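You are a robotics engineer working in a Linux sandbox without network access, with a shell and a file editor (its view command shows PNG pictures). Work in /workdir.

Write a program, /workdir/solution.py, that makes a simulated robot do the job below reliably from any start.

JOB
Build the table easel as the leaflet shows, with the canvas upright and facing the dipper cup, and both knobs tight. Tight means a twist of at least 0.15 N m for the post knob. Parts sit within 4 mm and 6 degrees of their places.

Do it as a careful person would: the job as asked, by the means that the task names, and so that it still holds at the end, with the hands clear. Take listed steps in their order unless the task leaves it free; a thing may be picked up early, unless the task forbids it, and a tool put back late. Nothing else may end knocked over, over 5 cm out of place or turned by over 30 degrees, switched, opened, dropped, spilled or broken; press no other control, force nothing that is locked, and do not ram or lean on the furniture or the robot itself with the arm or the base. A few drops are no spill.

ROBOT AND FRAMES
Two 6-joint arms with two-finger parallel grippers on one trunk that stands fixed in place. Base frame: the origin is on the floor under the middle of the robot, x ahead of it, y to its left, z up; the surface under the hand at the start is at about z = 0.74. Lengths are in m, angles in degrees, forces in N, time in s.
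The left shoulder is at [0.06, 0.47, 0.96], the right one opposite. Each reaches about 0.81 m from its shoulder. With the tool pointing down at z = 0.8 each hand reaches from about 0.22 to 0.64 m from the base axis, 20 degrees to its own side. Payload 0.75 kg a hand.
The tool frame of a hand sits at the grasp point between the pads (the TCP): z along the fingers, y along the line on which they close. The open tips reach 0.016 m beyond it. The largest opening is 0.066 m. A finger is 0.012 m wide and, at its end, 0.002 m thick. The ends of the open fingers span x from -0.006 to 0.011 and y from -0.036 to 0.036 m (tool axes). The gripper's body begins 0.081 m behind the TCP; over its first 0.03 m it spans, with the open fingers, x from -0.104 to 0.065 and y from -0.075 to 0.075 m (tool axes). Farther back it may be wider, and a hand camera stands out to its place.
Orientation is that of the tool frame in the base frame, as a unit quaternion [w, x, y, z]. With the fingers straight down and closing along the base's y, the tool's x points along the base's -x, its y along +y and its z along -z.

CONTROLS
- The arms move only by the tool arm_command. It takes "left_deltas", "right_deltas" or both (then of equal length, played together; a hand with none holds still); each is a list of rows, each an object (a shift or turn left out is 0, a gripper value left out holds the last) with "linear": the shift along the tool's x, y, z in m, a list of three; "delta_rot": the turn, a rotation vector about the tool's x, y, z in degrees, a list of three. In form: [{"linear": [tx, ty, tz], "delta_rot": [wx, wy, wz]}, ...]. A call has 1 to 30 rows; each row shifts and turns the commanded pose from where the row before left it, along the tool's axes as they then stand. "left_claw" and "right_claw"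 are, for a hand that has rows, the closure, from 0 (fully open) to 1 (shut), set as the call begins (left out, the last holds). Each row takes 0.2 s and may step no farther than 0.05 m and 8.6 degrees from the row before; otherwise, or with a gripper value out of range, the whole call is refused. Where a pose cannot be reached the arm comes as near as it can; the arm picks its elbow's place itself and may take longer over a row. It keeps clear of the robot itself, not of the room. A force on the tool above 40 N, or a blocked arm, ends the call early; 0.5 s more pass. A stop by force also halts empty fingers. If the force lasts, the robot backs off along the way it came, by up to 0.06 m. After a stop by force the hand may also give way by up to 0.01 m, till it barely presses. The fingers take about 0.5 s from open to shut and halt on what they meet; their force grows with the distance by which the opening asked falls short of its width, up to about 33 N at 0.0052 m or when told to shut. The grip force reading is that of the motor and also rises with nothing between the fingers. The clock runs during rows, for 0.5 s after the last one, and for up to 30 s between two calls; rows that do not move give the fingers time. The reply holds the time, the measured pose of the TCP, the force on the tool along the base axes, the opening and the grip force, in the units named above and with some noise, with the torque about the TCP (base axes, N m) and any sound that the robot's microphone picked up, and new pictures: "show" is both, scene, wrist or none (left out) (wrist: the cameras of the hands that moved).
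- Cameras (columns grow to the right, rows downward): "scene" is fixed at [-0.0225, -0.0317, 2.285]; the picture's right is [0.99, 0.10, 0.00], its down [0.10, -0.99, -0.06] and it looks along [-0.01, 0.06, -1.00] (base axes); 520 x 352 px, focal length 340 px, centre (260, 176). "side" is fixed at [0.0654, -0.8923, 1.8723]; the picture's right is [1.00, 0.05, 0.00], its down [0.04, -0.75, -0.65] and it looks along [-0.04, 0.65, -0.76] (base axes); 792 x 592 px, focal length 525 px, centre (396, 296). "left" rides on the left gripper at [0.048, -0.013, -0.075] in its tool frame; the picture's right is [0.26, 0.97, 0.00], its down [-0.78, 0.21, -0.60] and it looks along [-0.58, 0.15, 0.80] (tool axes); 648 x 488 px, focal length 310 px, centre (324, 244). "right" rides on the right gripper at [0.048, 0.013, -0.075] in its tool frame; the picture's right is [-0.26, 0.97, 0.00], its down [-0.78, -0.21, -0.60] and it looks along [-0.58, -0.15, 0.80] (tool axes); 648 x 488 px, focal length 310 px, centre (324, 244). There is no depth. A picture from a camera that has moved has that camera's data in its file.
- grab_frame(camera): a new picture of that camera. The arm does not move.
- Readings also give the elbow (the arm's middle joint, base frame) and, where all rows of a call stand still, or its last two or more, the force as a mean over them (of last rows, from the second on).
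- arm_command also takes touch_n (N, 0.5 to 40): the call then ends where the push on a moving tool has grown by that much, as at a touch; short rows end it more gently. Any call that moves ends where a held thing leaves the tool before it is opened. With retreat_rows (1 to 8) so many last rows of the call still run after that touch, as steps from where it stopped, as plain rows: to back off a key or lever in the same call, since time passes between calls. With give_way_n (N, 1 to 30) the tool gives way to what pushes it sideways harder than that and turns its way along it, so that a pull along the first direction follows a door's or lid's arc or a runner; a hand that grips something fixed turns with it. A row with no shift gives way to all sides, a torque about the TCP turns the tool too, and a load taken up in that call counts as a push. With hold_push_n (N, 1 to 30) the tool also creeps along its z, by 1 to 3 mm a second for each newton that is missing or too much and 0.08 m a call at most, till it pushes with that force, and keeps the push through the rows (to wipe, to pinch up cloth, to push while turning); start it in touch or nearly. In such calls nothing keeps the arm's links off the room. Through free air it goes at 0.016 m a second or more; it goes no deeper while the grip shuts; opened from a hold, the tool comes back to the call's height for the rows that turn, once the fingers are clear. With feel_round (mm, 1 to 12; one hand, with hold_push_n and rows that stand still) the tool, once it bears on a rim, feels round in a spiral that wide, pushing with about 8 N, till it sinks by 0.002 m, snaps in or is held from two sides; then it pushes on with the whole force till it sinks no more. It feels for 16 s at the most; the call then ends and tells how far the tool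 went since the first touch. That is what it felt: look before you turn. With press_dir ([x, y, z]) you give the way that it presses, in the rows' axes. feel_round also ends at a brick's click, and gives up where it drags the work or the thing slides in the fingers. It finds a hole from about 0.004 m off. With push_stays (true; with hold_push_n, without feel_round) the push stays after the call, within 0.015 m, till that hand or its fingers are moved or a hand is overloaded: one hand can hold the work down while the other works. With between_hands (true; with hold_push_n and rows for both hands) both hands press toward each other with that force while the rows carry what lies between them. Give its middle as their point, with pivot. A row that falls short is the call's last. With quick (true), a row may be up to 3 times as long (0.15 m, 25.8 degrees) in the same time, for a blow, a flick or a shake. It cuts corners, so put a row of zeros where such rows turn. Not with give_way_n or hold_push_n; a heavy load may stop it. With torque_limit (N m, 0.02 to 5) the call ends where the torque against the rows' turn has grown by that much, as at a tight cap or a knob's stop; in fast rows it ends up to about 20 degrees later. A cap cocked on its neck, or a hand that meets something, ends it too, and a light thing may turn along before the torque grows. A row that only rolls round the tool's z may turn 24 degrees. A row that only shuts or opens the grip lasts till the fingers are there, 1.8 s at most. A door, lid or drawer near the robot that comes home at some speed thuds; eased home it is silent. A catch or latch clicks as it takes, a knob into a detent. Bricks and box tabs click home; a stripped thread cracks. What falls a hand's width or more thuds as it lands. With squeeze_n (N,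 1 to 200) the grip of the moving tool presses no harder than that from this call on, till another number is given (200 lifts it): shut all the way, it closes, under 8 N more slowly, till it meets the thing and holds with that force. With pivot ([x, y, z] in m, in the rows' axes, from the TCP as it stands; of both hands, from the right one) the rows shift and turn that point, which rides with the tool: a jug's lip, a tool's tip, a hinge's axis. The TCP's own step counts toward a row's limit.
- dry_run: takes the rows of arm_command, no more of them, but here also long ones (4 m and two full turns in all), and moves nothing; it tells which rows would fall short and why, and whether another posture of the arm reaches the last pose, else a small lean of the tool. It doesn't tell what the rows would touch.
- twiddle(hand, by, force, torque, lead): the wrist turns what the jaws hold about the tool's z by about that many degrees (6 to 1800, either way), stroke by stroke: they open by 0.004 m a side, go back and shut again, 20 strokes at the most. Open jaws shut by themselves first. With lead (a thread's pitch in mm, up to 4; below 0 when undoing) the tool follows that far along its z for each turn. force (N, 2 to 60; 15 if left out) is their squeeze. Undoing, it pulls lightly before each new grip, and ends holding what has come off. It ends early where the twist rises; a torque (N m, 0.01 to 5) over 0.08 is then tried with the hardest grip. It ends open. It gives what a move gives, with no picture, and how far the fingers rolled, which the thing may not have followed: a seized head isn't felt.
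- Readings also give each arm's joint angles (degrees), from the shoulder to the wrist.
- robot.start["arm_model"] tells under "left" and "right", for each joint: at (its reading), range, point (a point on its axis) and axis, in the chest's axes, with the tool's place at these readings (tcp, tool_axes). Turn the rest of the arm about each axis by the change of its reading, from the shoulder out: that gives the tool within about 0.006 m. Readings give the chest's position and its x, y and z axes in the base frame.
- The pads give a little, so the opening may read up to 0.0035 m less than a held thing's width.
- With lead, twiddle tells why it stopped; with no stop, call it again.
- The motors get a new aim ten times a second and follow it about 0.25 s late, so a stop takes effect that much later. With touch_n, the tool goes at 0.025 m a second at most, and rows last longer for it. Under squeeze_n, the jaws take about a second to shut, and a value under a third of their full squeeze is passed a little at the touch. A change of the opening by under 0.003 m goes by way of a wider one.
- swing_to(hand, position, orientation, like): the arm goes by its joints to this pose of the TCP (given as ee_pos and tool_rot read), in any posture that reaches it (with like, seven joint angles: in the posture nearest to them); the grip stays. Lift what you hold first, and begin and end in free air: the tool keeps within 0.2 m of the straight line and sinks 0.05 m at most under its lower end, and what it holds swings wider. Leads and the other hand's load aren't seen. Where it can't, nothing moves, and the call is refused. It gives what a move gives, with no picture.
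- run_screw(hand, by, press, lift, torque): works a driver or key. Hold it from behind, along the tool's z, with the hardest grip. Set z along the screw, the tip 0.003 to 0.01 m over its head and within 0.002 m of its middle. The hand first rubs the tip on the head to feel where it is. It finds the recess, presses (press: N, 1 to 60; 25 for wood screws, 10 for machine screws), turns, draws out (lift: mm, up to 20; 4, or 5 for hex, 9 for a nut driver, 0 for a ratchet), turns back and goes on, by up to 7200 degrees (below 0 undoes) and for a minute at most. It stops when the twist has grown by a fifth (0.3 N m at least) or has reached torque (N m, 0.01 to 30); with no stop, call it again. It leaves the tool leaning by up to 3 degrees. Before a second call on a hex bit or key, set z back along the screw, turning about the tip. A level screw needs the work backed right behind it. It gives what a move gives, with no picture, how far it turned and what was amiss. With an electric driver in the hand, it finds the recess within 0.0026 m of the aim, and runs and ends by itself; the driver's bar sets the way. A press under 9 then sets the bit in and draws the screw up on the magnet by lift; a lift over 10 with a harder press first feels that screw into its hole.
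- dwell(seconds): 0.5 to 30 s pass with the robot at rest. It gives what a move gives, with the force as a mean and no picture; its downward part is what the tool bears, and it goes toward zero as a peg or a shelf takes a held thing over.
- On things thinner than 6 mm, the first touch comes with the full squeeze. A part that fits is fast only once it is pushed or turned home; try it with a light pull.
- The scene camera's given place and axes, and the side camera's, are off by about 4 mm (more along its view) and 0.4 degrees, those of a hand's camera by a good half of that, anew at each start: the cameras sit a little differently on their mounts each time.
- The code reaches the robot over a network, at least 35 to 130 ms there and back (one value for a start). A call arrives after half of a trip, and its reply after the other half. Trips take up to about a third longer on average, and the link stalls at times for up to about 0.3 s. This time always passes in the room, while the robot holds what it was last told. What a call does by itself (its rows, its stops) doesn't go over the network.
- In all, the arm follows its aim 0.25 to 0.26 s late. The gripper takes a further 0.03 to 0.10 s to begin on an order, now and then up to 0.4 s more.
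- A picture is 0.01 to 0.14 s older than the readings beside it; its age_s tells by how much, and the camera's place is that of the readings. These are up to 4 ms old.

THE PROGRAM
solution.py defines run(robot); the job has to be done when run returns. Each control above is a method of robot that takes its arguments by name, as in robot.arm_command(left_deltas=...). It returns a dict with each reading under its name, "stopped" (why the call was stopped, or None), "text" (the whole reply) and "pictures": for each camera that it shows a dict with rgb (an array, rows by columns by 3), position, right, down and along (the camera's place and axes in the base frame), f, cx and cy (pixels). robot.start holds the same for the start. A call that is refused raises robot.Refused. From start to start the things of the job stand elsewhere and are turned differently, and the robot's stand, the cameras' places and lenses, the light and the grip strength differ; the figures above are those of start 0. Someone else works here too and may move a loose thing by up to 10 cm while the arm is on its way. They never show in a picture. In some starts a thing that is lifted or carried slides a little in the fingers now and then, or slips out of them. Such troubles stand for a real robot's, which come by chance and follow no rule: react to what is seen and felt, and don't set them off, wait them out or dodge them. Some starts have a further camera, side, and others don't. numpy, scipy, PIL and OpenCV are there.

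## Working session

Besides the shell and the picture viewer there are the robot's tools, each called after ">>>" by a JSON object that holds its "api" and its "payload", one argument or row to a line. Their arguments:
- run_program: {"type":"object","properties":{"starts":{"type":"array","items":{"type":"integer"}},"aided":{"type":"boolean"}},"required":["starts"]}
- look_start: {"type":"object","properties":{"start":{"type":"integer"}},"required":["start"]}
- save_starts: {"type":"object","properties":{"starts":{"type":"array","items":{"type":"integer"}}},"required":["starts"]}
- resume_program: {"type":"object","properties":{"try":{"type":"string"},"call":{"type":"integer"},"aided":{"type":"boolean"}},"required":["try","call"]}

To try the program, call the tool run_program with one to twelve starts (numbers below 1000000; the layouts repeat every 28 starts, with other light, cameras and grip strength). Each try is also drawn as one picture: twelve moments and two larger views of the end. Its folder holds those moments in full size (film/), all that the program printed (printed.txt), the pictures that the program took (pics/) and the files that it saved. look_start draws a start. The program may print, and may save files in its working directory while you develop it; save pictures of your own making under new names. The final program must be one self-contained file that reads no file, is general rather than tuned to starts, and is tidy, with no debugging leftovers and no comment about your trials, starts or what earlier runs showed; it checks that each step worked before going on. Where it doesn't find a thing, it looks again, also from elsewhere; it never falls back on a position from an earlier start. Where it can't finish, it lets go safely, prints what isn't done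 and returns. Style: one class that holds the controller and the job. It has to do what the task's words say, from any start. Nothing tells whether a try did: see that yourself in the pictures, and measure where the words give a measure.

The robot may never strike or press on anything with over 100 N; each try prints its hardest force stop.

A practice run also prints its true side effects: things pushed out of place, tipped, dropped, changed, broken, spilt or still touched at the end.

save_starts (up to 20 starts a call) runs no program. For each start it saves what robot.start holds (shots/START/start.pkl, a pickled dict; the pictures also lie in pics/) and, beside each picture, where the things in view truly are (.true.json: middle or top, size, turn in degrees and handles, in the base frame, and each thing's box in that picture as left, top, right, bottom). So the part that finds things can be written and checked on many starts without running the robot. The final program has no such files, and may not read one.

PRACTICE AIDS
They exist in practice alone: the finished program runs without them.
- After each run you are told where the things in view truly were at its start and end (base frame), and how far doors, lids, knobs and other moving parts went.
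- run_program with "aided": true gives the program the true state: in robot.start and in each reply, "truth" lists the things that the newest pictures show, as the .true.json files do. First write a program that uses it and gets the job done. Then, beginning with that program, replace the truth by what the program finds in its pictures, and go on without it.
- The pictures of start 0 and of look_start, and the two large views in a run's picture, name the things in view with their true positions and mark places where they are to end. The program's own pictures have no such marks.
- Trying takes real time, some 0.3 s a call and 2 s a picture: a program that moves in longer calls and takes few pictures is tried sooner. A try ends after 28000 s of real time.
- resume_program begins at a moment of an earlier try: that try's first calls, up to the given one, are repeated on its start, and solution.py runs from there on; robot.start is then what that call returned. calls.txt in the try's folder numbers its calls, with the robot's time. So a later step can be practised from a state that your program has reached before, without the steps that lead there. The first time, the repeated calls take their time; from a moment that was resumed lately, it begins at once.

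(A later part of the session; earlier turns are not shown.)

```bash
cd /workdir; cat src/e_control.py
```

```text
# ---------------------------------------------------------------- the easel

SITE = (340, 0, -90)
LIFT = 45.0
TIGHT, FIRM = 0.23, 0.19
KIT = ("holder", "canvas", "ledge", "rail", "clamp", "collar", "collar", "cup", "leaflet",
       "knob", "knob")
LOOSE = ("collar", "ledge", "clamp", "rail", "knob", "cup")
SOCKET_FLOOR, COLLAR_TOP = 10.0, BLOCK_TOP + 26
WOOD_TOP, STUD_TOP = SOCKET_FLOOR + WOOD_LENGTH, SOCKET_FLOOR + POST_LENGTH
GROOVE_FLOOR, RECESS_FLOOR = COLLAR_TOP + 11.5, 12.0


def new_step(kind, x, y, z, mouth, peak):
    """A part's seat on the foot, the level where it enters its fit and the level to pass over."""
    return Record(kind=kind, seat=shift(x, y, z), entry=mouth - z, rise=peak + 15 - z,
                  part=None, prepared=kind not in LOOSE)


def leaflet_steps():
    return [
        *(new_step("post", x, POST_LINE, SOCKET_FLOOR, BLOCK_TOP, 48) for x in POSTS_AT[::-1]),
        *(new_step("collar", x, POST_LINE, BLOCK_TOP, WOOD_TOP, STUD_TOP) for x in POSTS_AT),
        new_step("ledge", 0, POST_LINE - 10, COLLAR_TOP, WOOD_TOP, STUD_TOP),
        new_step("canvas", 0, POST_LINE, GROOVE_FLOOR, COLLAR_TOP + 16, STUD_TOP),
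        new_step("clamp", 0, POST_LINE, GROOVE_FLOOR + 86, WOOD_TOP, STUD_TOP),
        new_step("rail", 0, POST_LINE, WOOD_TOP, STUD_TOP, STUD_TOP + 5),
        *(new_step("knob", x, POST_LINE, WOOD_TOP + 12, STUD_TOP, STUD_TOP + 5) for x in POSTS_AT),
        new_step("cup", 0, RECESS_AT, RECESS_FLOOR, PLATE, 40)]


def make_grips(points, yaws, tilts, best_tilt, width, leans=0, skews=0, shortfalls=0):
    """Tool poses in a thing's frame, for points given as (x, y, z, cost). A tilt above 0 lowers the
    side with the hand's camera. For awkward places the hand may also lean across the thing, stand
    askew or stop short; `pulled` is how the thing would move if it came into line with the jaws."""
    index, yaw, tilt, lean, skew, short = grid(range(len(points)), yaws, tilts, leans, skews,
                                               shortfalls).T
    x, y, z, cost = np.array(points, float)[index.astype(int)].T
    pulled = (shift(x, y - 0.33 * lean, z + np.radians(abs(lean)) * width / 2)
              @ turn(Z, skew) @ turn(X, lean) @ shift(-x, -y, -z))
    tool = shift(x, y, z) @ turn(Z, yaw) @ turn(Y, 180 - tilt) @ inv(shift(*PAD[:2], PAD[2] + short))
    awkward = lean.any() or short.any()
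    return Record(tool=pulled @ tool, pulled=pulled, width=width, opening=width + 14 + 2 * awkward,
                  margin=0.2 if awkward else 1.5,
                  cost=cost + 0.4 * abs(tilt - best_tilt) + 2 * (abs(lean) + short) + abs(skew))


def along_bar(cost):
    return [(x, 0, 13.5, cost * abs(x)) for x in span(88, 44)]


TWO_WAYS, FOUR_WAYS, ALL_WAYS = (0, 180), range(0, 360, 90), range(0, 360, 15)
GRIPS = {
    "foot": make_grips([(x, POST_LINE + y, 34, abs(y) / 3) for y in (0, -12, 12) for x in POSTS_AT],
                       (90, 270), span(40, 10), 0, 36),
    "post": make_grips([(0, 0, 60, 0), (0, 0, 75, 2)], FOUR_WAYS, range(45, 86, 5), 55, 14),
    "collar": make_grips([(0, 0, 15, 0)], FOUR_WAYS, range(-60, 71, 2), 50, 26),
    "ledge": make_grips([(x, 0, 13.5, abs(x) / 2) for x in (0, 5, -5)], TWO_WAYS, span(50, 2), 18, 48),
    "canvas": make_grips([(0, 0, 78, 0)], TWO_WAYS, span(50, 5), 15, 16),
    "clamp": make_grips([(0, 0, 13.5, 0)], TWO_WAYS, span(50, 5), 15, 28),
    "rail": make_grips([(0, 0, 13.5, 0)], TWO_WAYS, span(50, 5), 15, 24),
    "knob": make_grips([(0, 0, 15, 0)], ALL_WAYS, span(50, 10), 0, 26),
    "cup": make_grips([(0, 0, 22, 0)], ALL_WAYS, span(50, 10), 0, 38),
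}
# Good enough to move a part to a better spot on the table, not to mount it.
AWKWARD_GRIPS = {
    "collar": make_grips([(0, 0, 14, 0)], FOUR_WAYS, (-45, -30, 30, 40, 46, 50, 54, 58), 50, 26,
                         skews=span(24, 8), shortfalls=(0, 6, 11, 15)),
    "ledge": make_grips(along_bar(0.4), TWO_WAYS, span(50, 10), 0, 48, span(8, 4), span(10, 10)),
    "clamp": make_grips(along_bar(0.3), TWO_WAYS, span(50, 10), 0, 28, span(14, 7), span(10, 10)),
    "rail": make_grips(along_bar(0.3), TWO_WAYS, span(50, 10), 0, 24, span(16, 4), span(10, 10)),
    "knob": make_grips([(0, 0, 15, 0)], ALL_WAYS, (-50, -45, 45, 50, 55), 0, 26, shortfalls=(3, 6)),
    "cup": make_grips([(0, 0, 20, 0)], ALL_WAYS, (-50, -45, 45, 50, 55, 60), 0, 38, shortfalls=(3, 6)),
}
SCREWING = make_grips([(-PAD[0], 0, 14, 0)], 0, 0, 0, 26)
SCREWING.tool, SCREWING.cost = turn(Z, ALL_WAYS) @ SCREWING.tool, np.zeros(len(ALL_WAYS))

# Expected size of each arm's errors: joint zeros, camera mount, place of the shoulder.
TUNE_SPREAD = np.array([1.5, 1.5, 1.5, 3, 3, 2, 1.5, 1.5, 1.5, .2, .2, .2, 4, 4, 4, .7, .7, .7])


def new_thing(kind, pose):
    return Record(kind=kind, shape=SHAPES[kind], pose=pose, seat=None, support=0.0, merit=0.0)


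def tuned_base(hand, tune):
    return shift(*SHOULDER[hand]) @ twist(tune[12:]) @ inv(shift(*SHOULDER[hand]))


def tuned_tool(hand, tune, joints):
    return tuned_base(hand, tune) @ tool_pose(hand, joints + tune[:6])


def tuned_mount(hand, tune):
    return CAMERA[hand] @ twist(tune[6:12])


def way_out(tool, rise):
    """Where the empty hand comes from and goes back to: along its fingers if it leans far."""
    return np.where(tool[..., 2:3, 2:3] > -0.75, tool @ shift(0, 0, -60), shift(0, 0, rise) @ tool)


def cheapest(moves):
    return min(filter(None, moves), key=lambda move: move.cost, default=None)


def without(things, *unwanted):
    return [thing for thing in things if all(thing is not other for other in unwanted)]


# ---------------------------------------------------------------- controller and job

class EaselBuilder:
    def __init__(self, robot):
        self.robot = robot
        self.arms = {hand: Record(hand=hand, tune=np.zeros(18), bias=0, load=None) for hand in HANDS}
        self.things = []
        self.foot = self.site = None
        self.steps = leaflet_steps()
        self.sightings = []
        self.random = np.random.default_rng(0)
        self.read(robot.start)
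        for arm in self.arms.values():
            arm.aim = arm.target = arm.joints
            arm.way = np.zeros(6)

    # ------------------------------------------------------------ state of the arms

    def read(self, reply):
        for hand, arm in self.arms.items():
            w, x, y, z = reply[hand + "_tool_rot"]
            tool = shift(*np.multiply(reply[hand + "_ee_pos"], 1000))
            tool[:3, :3] = Rotation.from_quat([x, y, z, w]).as_matrix()
            rounded = np.delete(reply[hand + "_joint angles"], 2)
            exact = joint_angles(hand, tool, np.copysign(1, rounded[4]))
            arm.joints = exact if abs(exact - rounded).max() < 1.5 else rounded
            arm.opening = reply[hand + "_gripper_width"] * 1000
            if arm.load:
                arm.load.pose = self.tool(arm) @ arm.hold
        return reply

    def other(self, arm):
        return self.arms[HANDS[arm.hand == "left"]]

    def tool(self, arm, joints=None):
        return tuned_tool(arm.hand, arm.tune, arm.joints if joints is None else joints)

    def solve(self, arm, tool, bend=None):
        bend = np.sign(arm.joints[4]) if bend is None else bend
        tool = inv(tuned_base(arm.hand, arm.tune)) @ tool
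        return joint_angles(arm.hand, tool, bend) - arm.tune[:6]

    def body(self, arm, joints=None, opening=None):
        """Balls that fill the hand and the arm."""
        joints = arm.joints if joints is None else joints
        base = tuned_base(arm.hand, arm.tune)
        upper, fore, tool = (base @ link for link in links(arm.hand, joints + arm.tune[:6]))
        return np.concatenate([
            moved_balls(tool, hand_balls(arm.hand, arm.opening if opening is None else opening)),
            moved_balls(fore, grid(range(0, 300, 40), 0, 0, 40)),
            moved_balls(upper, grid(0, 0, range(100, 301, 50), 45))], -2)

    def clearance(self, arm, joints, opening=None, scene=None, partner=None):
        """The least gap round the arm and its load, for each row of joint angles."""
        opening = arm.opening if opening is None else opening
        things = without(scene or self.things, arm.load) + [TABLE_TOP, PLATFORM]
        partner = self.body(self.other(arm)) if partner is None else partner
        rows, least = joints.reshape(-1, 6), np.empty(joints.shape[:-1])
        for some in batches(len(rows), 400):
            balls = self.body(arm, rows[some], opening)
            if arm.load:
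                load = moved_balls(self.tool(arm, rows[some]) @ arm.hold, arm.load.shape.balls)
                balls = np.concatenate([balls, load], -2)
            least.flat[some] = np.min([gaps(balls, things), stand_gap(arm.hand, rows[some], opening),
                                       gaps_between(balls[:, ::2], partner[::2]) - 20], axis=0)
        return least

    # ------------------------------------------------------------ moving

    def way_is_free(self, arm, stops, margin):
        if slack(np.array(stops[1:])).min() < 0 or (arm.load and np.ptp(np.sign(stops)[:, 4])):
            return False
        for fineness in (0.1, 1):
            for a, b in zip(stops, stops[1:]):
                count = int(abs(b - a) @ (.7, .7, .6, .3, .3, .15) * fineness) + 3
                if self.clearance(arm, np.linspace(a, b, count)).min() < margin:
                    return False
        return True

    def routes(self, arm, goal):
        """Free ways to the goal, each as the joint angles to pass through."""
        ends = np.array([arm.joints, goal])
        room = self.clearance(arm, ends).min()
        margin = min(15, 0.8 * room, room) - 0.5
        if self.way_is_free(arm, ends, margin):
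            yield [goal]
        for attempt in range(600):
            noise = self.random.normal(0, 1, (2, 6)) * (1, .6, 1, 1, 1, 1) - (0, 1.5, 0, 0, 0, 0)
            stops = np.clip(ends + noise * (2 + attempt / 20), LOWEST, HIGHEST)
            if self.way_is_free(arm, [arm.joints, *stops, goal], margin):
                yield [*stops, goal]

    def swing(self, arm, goal):
        """Takes the arm through free air to the given joint angles."""
        for _ in range(5):
            if abs(arm.joints - goal).max() < 1.5:
                return
            stops = next(self.routes(arm, goal), None)
            if stops is None:
                break
            try:
                for stop in stops:
                    legs = int(abs((stop - arm.joints) / (35, 25, 35, 70, 60, 100)).max()) + 1
                    for joints in np.linspace(arm.joints, stop, legs + 1)[1:]:
                        if abs(joints[4]) > 12:
                            self.swing_leg(arm, joints)
            except self.robot.Refused:
                continue
        raise RuntimeError(f"the {arm.hand} arm found no free way")

    def park(self):
        for arm in self.arms.values():
            self.swing(arm, PARKED)

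    def swing_leg(self, arm, joints):
        way = np.tanh((joints - arm.joints) / 0.3)
        aim = joints - lag(arm.hand, joints, way)
        tool = tool_pose(arm.hand, aim)
        x, y, z, w = Rotation.from_matrix(tool[:3, :3]).as_quat().tolist()
        reply = self.robot.swing_to(hand=arm.hand, position=(tool[:3, 3] / 1000).tolist(),
                                    orientation=[w, x, y, z], like=np.insert(aim, 2, 0).tolist())
        arm.aim, arm.target, arm.way, arm.bias = aim, joints, way, 0
        self.take_note(arm, reply)

    def steer(self, arm, aims, **options):
        """Sends the arm's aim through the given joint angles, one row for each."""
        tools = tool_pose(arm.hand, np.vstack([arm.aim, aims]))
        rows = [{"linear": (step[:3] / 1000).tolist(), "delta_rot": step[3:].tolist()}
                for step in untwist(inv(tools[:-1]) @ tools[1:])]
        for i in range(0, len(rows), 30):
            part = {arm.hand + "_deltas": rows[i:i + 30]}
            arm.aim = aims[i:i + 30][-1]
            reply = self.take_note(arm, self.robot.arm_command(**part, **options))
            if reply["stopped"]:
                break
        return reply

    def take_note(self, arm, reply):
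        """Takes in the reply to a move. Raises LookupError if the load has left the fingers."""
        self.read(reply)
        if reply["stopped"]:
            arm.aim, arm.target = arm.joints - lag(arm.hand, arm.joints, 0) - arm.bias, arm.joints
        if arm.load and arm.opening < GRIPS[arm.load.kind].width / 2:
            lost, arm.load = arm.load, None
            raise LookupError(f"the {lost.kind} slipped out of the fingers", lost)
        return reply

    def follow(self, arm, path, **options):
        """Takes the joints along a path, aiming off to allow for their sag and friction."""
        aims = []
        for joints in path:
            arm.way, arm.target = np.clip(arm.way + (joints - arm.target) / 0.06, -1, 1), joints
            aims.append(joints - lag(arm.hand, joints, arm.way) - arm.bias)
        return self.steer(arm, np.array(aims), **options)

    def line(self, arm, start, goal, pace):
        """Joint angles along a straight line of the tool, `pace` millimetres apart."""
        motion = untwist(inv(start) @ goal)
        count = int(max(norm(motion[:3]) / pace, norm(motion[3:]) / (0.4 * pace))) + 1
        path = self.solve(arm, start @ twist(np.linspace(0, 1, count + 1)[1:, None] * motion))
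        if np.isnan(path).any():
            raise RuntimeError(f"the {arm.hand} arm cannot reach that far")
        return path

    def glide(self, arm, goal, pace=10.0):
        self.follow(arm, self.line(arm, self.tool(arm, arm.target), goal, pace))

    def settle(self, arm, goal, points=((0, 0, 0),), tolerance=0.6):
        """Brings points of the tool exactly to their places for the goal. Each try backs off a
        little and comes down again, so that friction acts alike, and allows for the last miss."""
        target = self.solve(arm, goal)
        above = self.solve(arm, shift(0, 0, 5) @ goal) - target
        if np.isnan(above).any():
            raise RuntimeError(f"the {arm.hand} arm cannot reach that far")
        back = target + above + np.where(above < 0, -0.15, 0.15)
        for gain in (1, .7, .6, .5, .5, .5, .5):
            self.follow(arm, [back, back, (back + target) / 2, target])
            miss = apply(self.tool(arm), np.array(points)) - apply(goal, np.array(points))
            if norm(miss * (1, 1, 0.5)).max() < tolerance:
                break
            arm.bias = np.clip(arm.bias + gain * (arm.joints - target), -1, 1)

    def roll(self, arm, degrees, pace=23.0, **options):
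        """Turns the hand about its own axis, clockwise as seen along the fingers."""
        change = np.array([0, 0, 0, 0, 0, SIDE[arm.hand] * degrees])
        steps = np.linspace(0, 1, int(abs(degrees) / pace) + 2)[1:, None]
        arm.target = arm.target + change
        return self.steer(arm, arm.aim + steps * change, **options)

    def set_jaws(self, arm, opening, squeeze=200):
        claw = {arm.hand + "_claw": float(np.clip(1 - opening / FULL_OPENING, 0, 1))}
        self.steer(arm, np.array([arm.aim] * 5), squeeze_n=squeeze, **claw)

    # ------------------------------------------------------------ looking

    def look(self, *arms):
        """New views from the cameras of these arms."""
        rows = {arm.hand + "_deltas": [{}] for arm in arms}
        reply = self.read(self.robot.arm_command(**rows, show="wrist"))
        return [self.make_view(arm, reply["pictures"][arm.hand]) for arm in arms]

    def make_view(self, arm, picture):
        mount = tuned_mount(arm.hand, arm.tune)
        view = Record(hand=arm.hand, joints=arm.joints, pose=self.tool(arm) @ mount, maps=None,
                      focal=picture["f"], centre=np.array([picture["cx"], picture["cy"]]) - 0.5,
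                      image=cv2.GaussianBlur(picture["rgb"].astype(np.uint8), (0, 0), 0.7),
                      balls=self.body(self.other(arm)))
        view.free = finger_free(view, mount, arm.opening)
        return view

    def viewpoints(self, arm, target, distances, slopes):
        """Joint angles that show the target in the half of the picture that the fingers leave
        free, with the place of the camera for each."""
        bearing, slope, roll, distance = grid(range(0, 360, 15), slopes, range(0, 360, 15),
                                              distances).T
        cameras = (shift(*target) @ turn(Z, bearing) @ turn(Y, 90 + slope) @ turn(Z, roll)
                   @ shift(0, 0, -distance) @ turn(X, -15))
        tools = cameras @ inv(tuned_mount(arm.hand, arm.tune))
        joints = np.vstack([self.solve(arm, tools, bend) for bend in (1, -1)])
        usable = (slack(joints) > 6) & (joints[:, 2] > 35)
        return joints[usable], np.vstack([cameras[:, :3, 3]] * 2)[usable]

    def go_and_see(self, arm, points, distances, slopes, across=(0, 0, 0), partner=None):
        """Brings the camera to a near place with a free line of sight to the points, if possible
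        one that crosses the given direction."""
        middle = points.mean(0)
        joints, eyes = self.viewpoints(arm, middle, distances, slopes)
        cost = (abs(joints - arm.joints) @ (.2, .2, .2, .1, .1, .05) + 0.2 * norm(eyes - middle)
                + 80 * abs(unit((eyes - middle) * (1, 1, 0)) @ across))
        partner = self.body(self.other(arm)) if partner is None else partner
        best = np.inf, None
        for i in np.argsort(cost)[:1500]:
            if cost[i] < best[0]:
                price = cost[i] + 150 * blocked(points, eyes[i], self.things, partner).mean()
                if price < best[0] and self.clearance(arm, joints[i], partner=partner) > 25:
                    best = price, joints[i]
        if best[1] is not None:
            self.swing(arm, best[1])
        return best[1] is not None

    def note_sighting(self, view, foot, place):
        """Keeps where a view shows the foot that stands at this place, as a measure of the arm's
        errors. Sightings that share a place are of the same pose."""
        if foot.support > 0.55 and foot.shown > 30:
            self.sightings.append(Record(hand=view.hand, joints=view.joints, place=place,
                                         seen=inv(view.pose) @ foot.pose,
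                                         trust=np.linalg.cholesky(inv(foot.doubt)).T))

    def learn_from_easel(self, views):
        before = self.foot.pose
        place = on_table(*before[:2, 3], heading(before))
        for view in views:
            loose = [(self.foot, UNKNOWN)] + [(part, MOUNTED * 2) for part in self.mounted()]
            self.set_easel(before)
            fit([view], loose, self.things, (3, 2, 2))
            self.note_sighting(view, self.foot, place)
        self.set_easel(place)
        if self.sightings[-1].place is place:
            self.calibrate()

    def calibrate(self):
        """Finds the errors of both arms from all sightings of the foot."""
        feet = np.array([s.place for s in self.sightings])
        groups, member = np.unique(feet[:, 0, 3], return_inverse=True)
        unseen = inv(np.array([s.seen for s in self.sightings]))
        joints, trust, hands = (np.array([getattr(s, key) for s in self.sightings])
                                for key in ("joints", "trust", "hand"))

        def misfit(values):
            x, y, yaw = values[36:].reshape(-1, 3)[member].T
            cameras = np.empty_like(feet)
            for hand, tune in zip(HANDS, values[:36].reshape(2, 18)):
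                own = hands == hand
                cameras[own] = tuned_tool(hand, tune, joints[own]) @ tuned_mount(hand, tune)
            errors = untwist(unseen @ inv(cameras) @ feet @ shift(x, y, 0) @ turn(Z, yaw))
            errors = (trust @ errors[..., None])[..., 0]
            errors /= (1 + norm(errors)[:, None] ** 2 / 16) ** 0.3
            return np.r_[errors.ravel(), values[:36] / np.tile(TUNE_SPREAD, 2), values[36:] / 50]

        start = np.r_[np.ravel([arm.tune for arm in self.arms.values()]), np.zeros(3 * len(groups))]
        result = least_squares(misfit, start, method="lm", ftol=1e-4)
        for arm, tune in zip(self.arms.values(), result.x[:36].reshape(2, 18)):
            arm.tune = tune
        x, y, yaw = result.x[36:].reshape(-1, 3)[member[-1]]
        self.set_easel(feet[-1] @ shift(x, y, 0) @ turn(Z, yaw))
        return norm(result.fun[:6 * len(feet)].reshape(-1, 6))
```

```bash
cd /workdir; cat src/f_afind.py src/f_plan.py
```

```text
    # ------------------------------------------------------------ finding the things

    def look_down_at(self, arm, spots, distance=380):
        """Views of spots on the table, given as for the left arm."""
        views = []
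        for x, y in spots:
            if self.go_and_see(arm, np.array([(x, y, TABLE)]), (distance,), (65, 77, 89)):
                views += self.look(arm)
        return views

    def overview(self, arm):
        side = -SIDE[arm.hand]
        views = self.look_down_at(arm, ((290, 350 * side), (560, 370 * side),
                                        (600, 100 * side), (300, 70 * side)))
        self.swing(arm, PARKED)
        return views

    def sight_foot(self, arm):
        """Looks about until this arm's camera, still uncorrected, shows the foot well."""
        spots = [(400, 50), (520, -50), (400, -150), (450, 200), (330, -30), (580, 100)]
        for spot in ([self.foot.pose[:2, 3]] if self.foot else []) + spots:
            for view in self.look_down_at(arm, [spot]):
                for _, pose in likely_poses(mosaics([view]), SHAPES["foot"], np.eye(4), 2):
                    foot = new_thing("foot", pose)
                    fit([view], [(foot, UNKNOWN)], [], (8, 6, 4, 3, 2, 2))
                    if foot.support > 0.7 and foot.shown > 100:
                        self.foot = self.foot or new_thing("foot", pose)
                        self.note_sighting(view, foot, self.foot.pose)
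                        return self.swing(arm, PARKED)
        raise RuntimeError("the easel's foot was not found")

    def circle_foot(self, arm):
        """Sights the foot from seven postures that differ as much as they can."""
        joints, _ = self.viewpoints(arm, self.foot.pose[:3, 3], (340, 380), (50, 60, 70, 80, 89))
        joints = self.random.permutation(joints)[:1500]
        joints = joints[self.clearance(arm, joints) > 20]
        postures, views = [joints[norm(joints - arm.joints).argmin()]], []
        while len(postures) < 7:
            apart = norm((joints[:, None] - np.array(postures)) * (1, 1, 1, .6, .8, .4)).min(1)
            postures.append(joints[apart.argmax()])
        while postures:
            self.swing(arm, postures.pop(norm(np.array(postures) - arm.joints).argmin()))
            views += self.look(arm)
            view, foot = views[-1], new_thing("foot", self.foot.pose)
            turns = grid(0, 0, 0, span(6, .5), span(6, .5), span(6, 2))
            foot.pose = hunt([view], [foot], view.pose, turns, []) @ foot.pose
            fit([view], [(foot, UNKNOWN)], [], (8, 6, 4, 3, 2, 2))
            self.note_sighting(view, foot, self.sightings[0].place)
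        return views

    def survey(self):
        """Learns the arms' errors from views of the foot, then finds everything on the table."""
        self.things, self.foot, self.sightings, views = [UNSEEN], None, [], []
        self.park()
        for arm in self.arms.values():
            self.sight_foot(arm)
        self.calibrate()
        for arm in self.arms.values():
            views += self.circle_foot(arm) + self.overview(arm)
        misfits = self.calibrate()
        if len(misfits) < 10 or np.median(misfits) > 3:
            return False
        for view in views:
            tune = self.arms[view.hand].tune
            view.pose = tuned_tool(view.hand, tune, view.joints) @ tuned_mount(view.hand, tune)
        self.things, mosaic = [self.foot], mosaics(views)
        for kind in KIT:
            self.add(self.find(kind, views, mosaic), views)
        ys = np.hstack([apply(thing.pose, thing.shape.points)[:, 1] for thing in self.things
                        if thing.kind != "leaflet"])
        self.things.append(obstacle((170, 1000, max(450, ys.max() + 50), 900, 0, 830),
                                    (170, 1000, -900, min(-450, ys.min() - 50), 0, 830)))
        return True

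    def find(self, kind, views, mosaic):
        """The best match for a thing of this kind where no known thing stands."""
        lying, matches = shift(0, 0, 6 * (kind == "canvas")), []
        for merit, pose in likely_poses(mosaic, SHAPES[kind], lying, 300):
            if gap_to(new_thing(kind, pose), self.things + [PLATFORM]) < -3:
                continue
            if kind == "leaflet":
                slides = grid(span(100, 3), 0, 0, 0, 0, 0)
                leaflet = new_thing(kind, pose)
                nearest = best_views(views, leaflet, self.things, 4)
                pose = hunt(nearest, [leaflet], pose, slides, self.things) @ pose
            for flip in TWO_WAYS[:1 + (kind == "ledge")]:
                thing = new_thing(kind, pose @ turn(Z, flip))
                fit(best_views(views, thing, self.things), [(thing, resting(pose))], self.things,
                    (5, 4, 3, 2))
                thing.merit = merit * thing.support ** 2 / (1 + (pose[1, 3] / 560) ** 8)
                matches.append(thing)
            if len(matches) >= 8:
                break
        return max(matches, key=lambda thing: thing.merit)

    def add(self, thing, views):
        """Takes a thing into the scene, with what belongs to it."""
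        if thing.kind == "canvas":
            painted = []
            for side in (-1, 1):
                colours = colour_of(views, thing, grid(span(50, 5), 8.5 * side, range(25, 85, 5)),
                                    self.things) + 0.01
                painted.append((np.log(colours[:, 2] / colours[:, 0]) > 0.3).sum() / (len(colours) + 20))
            thing.pose = thing.pose @ turn(Z, 180 * np.argmax(painted))
            self.things.append(new_thing("rest", thing.pose @ shift(0, 0, -6)))
        self.things.append(thing)
        if thing.kind == "holder":
            for x in (-35, 35):
                post = new_thing("post", thing.pose @ shift(x, 0, 6))
                self.things.append(post)
                fit(best_views(views, post, self.things), [(post, ON_TABLE)], self.things, (4, 3, 2))

    def locate(self, thing, views):
        """Finds a thing near its supposed place on the table. Raises LookupError if it is gone."""
        yaws = {15: 0, 90: span(24, 3)}.get(thing.shape.period, span(10, 1))
        before = thing.pose
        thing.pose = hunt(views, [thing], before, grid(span(9, 1), span(9, 1), 0, 0, 0, yaws),
                          self.things) @ before
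        fit(views, [(thing, ON_TABLE)], self.things, (4, 3, 2, 2))
        if thing.support < 0.4:
            thing.pose = before
            raise LookupError(f"the {thing.kind} is not where it was", thing)

    def seek(self, lost):
        """Looks for a thing that has moved: round its last place, then all over the table."""
        x, y = lost.pose[:2, 3]
        self.things = without(self.things, lost)
        guard = obstacle((x - 200, x + 200, y - 200, y + 200, 0, TABLE + lost.shape.size[2] + 30))
        near, views = self.arms[HANDS[int(y < 0)]], []
        for wide in (False, True):
            self.things.append(guard)
            self.park()
            if wide:
                views += sum(map(self.overview, self.arms.values()), [])
            else:
                views += self.look_down_at(near, grid((x - 40, x + 40), (y - 40, y + 40)), 320)
            self.things.pop()
            found = self.find(lost.kind, views, mosaics(views))
            if found.merit > (0.15 if wide else 0.3):
                lost.pose = found.pose
                return self.add(lost, views)
        raise RuntimeError(f"the {lost.kind} was not found again")

    # ------------------------------------------------------------ choosing grips

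    def rate(self, arm, thing, pose, rise, grips, scene, wanted=True):
        """The cost of each wanted grip, with the wrist bent either way, for taking or leaving the
        thing at this pose by a vertical stroke of `rise`. Infinite where it cannot be done."""
        cost = np.full((2, len(grips.tool)), np.inf)
        up, index = np.nonzero(np.broadcast_to(wanted, cost.shape))
        heights = np.linspace(0, rise, int(rise / 30) + 2)
        stroke = (shift(0, 0, heights) @ pose)[:, None] @ grips.tool[index]
        away = way_out(stroke[0], rise)
        joints = self.solve(arm, np.concatenate([stroke, [(stroke[0] + away) / 2, away]]), 1 - 2 * up)
        room = slack(joints).min(0)
        usable = (room > grips.margin) & (np.ptp(joints, axis=0).max(-1) < 90)
        if usable.any():
            joints, resting = joints[:, usable], self.body(self.other(arm), PARKED)
            gap = self.clearance(arm, joints, grips.opening, without(scene, thing), resting)
            hand = moved_balls(self.tool(arm, joints[0]), hand_balls(arm.hand, grips.opening))
            fingers, palm = (gaps(balls, [Record(shape=thing.shape, pose=pose)])
                             for balls in np.split(hand, [2 * len(FINGER_BALLS)], axis=1))
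            tight = np.min([gap.min(0), gap[-1] - 8, 2 * fingers - 2, palm - 3], axis=0)
            cost[up[usable], index[usable]] = (
                np.where(tight > grips.margin, 0, np.inf) + 3 * np.maximum(8 - tight, 0)
                + np.maximum(14 - room[usable], 0) + 10 * np.maximum(3 - np.minimum(tight, room[usable]), 0)
                + 0.4 * np.maximum(55 - joints[..., 2].min(0), 0))
        return cost

    def options(self, thing, poses, rise, grips, scene, wanted=True):
        """For each arm and each of the poses that it can serve, the costs of the grips there."""
        options = [Record(arm=arm, pose=pose, grips=grips,
                          costs=self.rate(arm, thing, pose, rise, grips, scene, wanted) + grips.cost)
                   for arm in self.arms.values() for pose in poses]
        return [option for option in options if np.isfinite(option.costs).any()]

    def seat_options(self, step, part, scene):
        turns = range(0, 360, max(90, part.shape.period))
        grips = SCREWING if step.kind == "knob" else GRIPS[step.kind]
        return self.options(part, self.site @ step.seat @ turn(Z, turns), step.rise, grips, scene)

    def best_move(self, thing, options, pose, scene, few=False):
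        """The best of the options, or of a few of the better ones, that also lets the hand take or
        leave the thing at this pose."""
        best = None
        for arm in self.arms.values():
            own = [option for option in options if option.arm is arm]
            if not own:
                continue
            grips, costs = own[0].grips, np.array([option.costs for option in own])
            promise = costs.min(0) + self.random.uniform(0, 30, costs.shape[1:])
            wanted = promise < (np.sort(promise, axis=None)[24] if few else np.inf)
            costs += self.rate(arm, thing, pose, LIFT, grips, scene, wanted)
            k, up, i = np.unravel_index(costs.argmin(), costs.shape)
            if costs[k, up, i] < (best.cost if best else np.inf):
                best = Record(arm=arm, thing=thing, goal=own[k].pose, cost=costs[k, up, i],
                              bend=1 - 2 * up, grip=grips.tool[i], opening=grips.opening, final=True)
        return best

    def taking_options(self, part):
        """The ways to take a part from where it lies: awkward ones only if there is no good one."""
        options = self.options(part, [part.pose], LIFT, GRIPS[part.kind], self.things)
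        if any(option.costs.min() < 45 for option in options):
            return options
        grips = AWKWARD_GRIPS[part.kind]
        room = gap_to(part, without(self.things, part) + [PLATFORM], part.pose @ grips.pulled)
        wanted = room > min(4, room.max() - 2)
        return self.options(part, [part.pose], LIFT, grips, self.things, wanted) or options

    def scene_at(self, step):
        """The things as they will stand when this step begins."""
        earlier = list(itertools.takewhile(lambda other: other is not step, self.steps))
        gone = {"foot"} | {other.kind for other in earlier}
        return ([thing for thing in self.things if thing.kind not in gone]
                + [new_thing("foot", self.site)]
                + [new_thing(other.kind, self.site @ other.seat) for other in earlier])

    def candidates(self, step):
        """The parts that are left for a step, first the one that lies on the side of its seat."""
        parts = [thing for thing in self.things if thing.kind == step.kind and thing.seat is None]
        return sorted(parts, key=lambda part: part.pose[1, 3] * step.seat[0, 3])

    def free_spots(self, part, taboo):
        """Poses on the table with room round the part, the handier ones mostly first."""
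        x, y, yaw = grid(range(250, 610, 25), span(450, 25), range(0, 360, 30)).T
        effort = norm(np.c_[x, y] - (part.pose[:2, 3] + self.site[:2, 3]) / 2)
        order = np.argsort(effort + self.random.uniform(0, 250, len(x)))
        others = without(self.things, part) + [PLATFORM, *taboo]
        for some in np.array_split(order, 50):
            poses = on_table(x[some], y[some], yaw[some])
            yield from poses[gap_to(part, others, poses) > 22]

    def move_aside(self, part, step, taboo=()):
        """A move to a free spot on the table: one from which the part can go straight to the seat of
        this step, or else one that is halfway there."""
        taking, future, moves = self.taking_options(part), self.scene_at(step), []
        onward = self.seat_options(step, part, future)
        for spot in itertools.islice(self.free_spots(part, taboo), 600 if taking else 0):
            move = self.best_move(part, taking, spot, self.things, few=True)
            if move:
                later = self.best_move(part, onward, spot, future, few=True)
                move.goal, move.final, move.halfway = spot, False, not later
                move.cost += later.cost if later else 200 + norm(spot[:2, 3] - self.site[:2, 3]) / 2
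                moves.append(move)
                if sum(not other.halfway for other in moves) == 10:
                    break
        return cheapest(moves)

    def straight_move(self, step, parts, scene):
        onward = self.seat_options(step, parts[0], scene)
        return cheapest(self.best_move(part, onward, part.pose, scene) for part in parts)

    def plan(self, step):
        """The next move for a step: to the seat if that can be done, else to a better spot."""
        parts = self.candidates(step)
        if step.kind not in LOOSE:
            return self.straight_move(step, parts, self.things)
        moves = itertools.chain((self.straight_move(step, [part], self.things) for part in parts),
                                (self.move_aside(part, step) for part in parts))
        return next(filter(None, moves), None)

    # ------------------------------------------------------------ planning the foot's place

    def loose_parts(self):
        return [thing for thing in self.things if thing.kind in LOOSE and thing.seat is None]

    def foot_path(self, site):
        """Poses that take the foot to the site clear of what must stay and past few loose parts,
        and the cost of that."""
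        loose = self.loose_parts()
        fixed = without(self.things, self.foot, *loose) + [PLATFORM]
        start, end = self.foot.pose[:2, 3], site[:2, 3]
        short = wrap(heading(site) - heading(self.foot.pose))
        margin = min(12, gap_to(self.foot, fixed) - 1)
        progress, best = np.linspace(0, 1, 25), (None, np.inf)
        for sweep, detour, turning in itertools.product(
                {short, short - np.copysign(360 * (abs(short) > 120), short)},
                grid(span(40, 40), span(40, 40)), ((0, 1), (0, .5), (.5, 1), (.4, .6))):
            places = (start + progress[:, None] * (end - start)
                      + (1 - abs(2 * progress[:, None] - 1)) * detour)
            yaws = heading(self.foot.pose) + np.interp(progress, turning, (0, sweep))
            path = on_table(*places.T, yaws)
            cost = 0.3 * norm(detour) + 0.1 * abs(sweep) - 5 * np.ptp(turning)
            if cost < best[1]:
                room = gap_to(self.foot, fixed, path).min()
                if room > margin:
                    cost += 2 * max(20 - room, 0) + 25 * len(self.swept(path, loose))
                    best = min(best, (path, cost), key=second)
        return best

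    def swept(self, path, parts):
        foot = new_thing("foot", np.eye(4))
        return [part for part in parts if gap_to(part, [foot], inv(path) @ part.pose).min() < 14]

    def choose_site(self):
        """A place for the easel that both hands reach, and that the posts and the canvas can be
        brought to in one go."""
        fixed = without(self.things, self.foot, *self.loose_parts())
        offsets = grid(span(40, 20), span(60, 20), span(15, 15))
        sites = on_table(*(offsets + SITE).T)
        room = gap_to(self.foot, fixed, sites)
        cost = norm(offsets) + 3 * np.maximum(35 - room, 0)
        for self.site in sites[np.argsort(cost)[:40]]:
            if all(self.straight_move(step, self.candidates(step), self.scene_at(step))
                   for step in self.steps if step.kind not in LOOSE):
                if self.foot_path(self.site)[0] is not None:
                    return
        raise RuntimeError("there is no place to build the easel")

    def plan_clearing(self, step, path):
        """A move that takes the part for a step out of the foot's way, or to a spot from which it can
        go straight to its seat. None if there is no need or no way yet."""
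        part = self.candidates(step)[0]
        swept = self.swept(path, [part])
        if not swept and self.straight_move(step, [part], self.scene_at(step)):
            return None
        move = self.move_aside(part, step, [new_thing("foot", pose) for pose in path[::-3]])
        return move if move and (swept or not move.halfway) else None

    def plan_drag(self, path):
        """The grip that takes the foot farthest along its path, with the part that it covers."""
        grips, moves = GRIPS["foot"], []
        for arm in self.arms.values():
            costs, joints = grips.cost, None
            for count, pose in enumerate(path, 1):
                before, joints = joints, np.array([self.solve(arm, pose @ grips.tool, bend)
                                                   for bend in (1, -1)])
                going = np.isfinite(costs) & (count == 1 or abs(joints - before).max(-1) < 40)
                costs = np.maximum(costs, grips.cost + self.rate(
                    arm, self.foot, pose, LIFT, grips, self.things, going))
                if np.isinf(costs).all():
                    break
                up, i = np.unravel_index(costs.argmin(), costs.shape)
                moves.append(Record(arm=arm, thing=self.foot, path=path[:count], bend=1 - 2 * up,
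                                    cost=costs[up, i] - 5 * count - 30 * (count == len(path)),
                                    grip=grips.tool[i], opening=grips.opening, final=True))
        return cheapest(move for move in moves if len(move.path) > 2)
```

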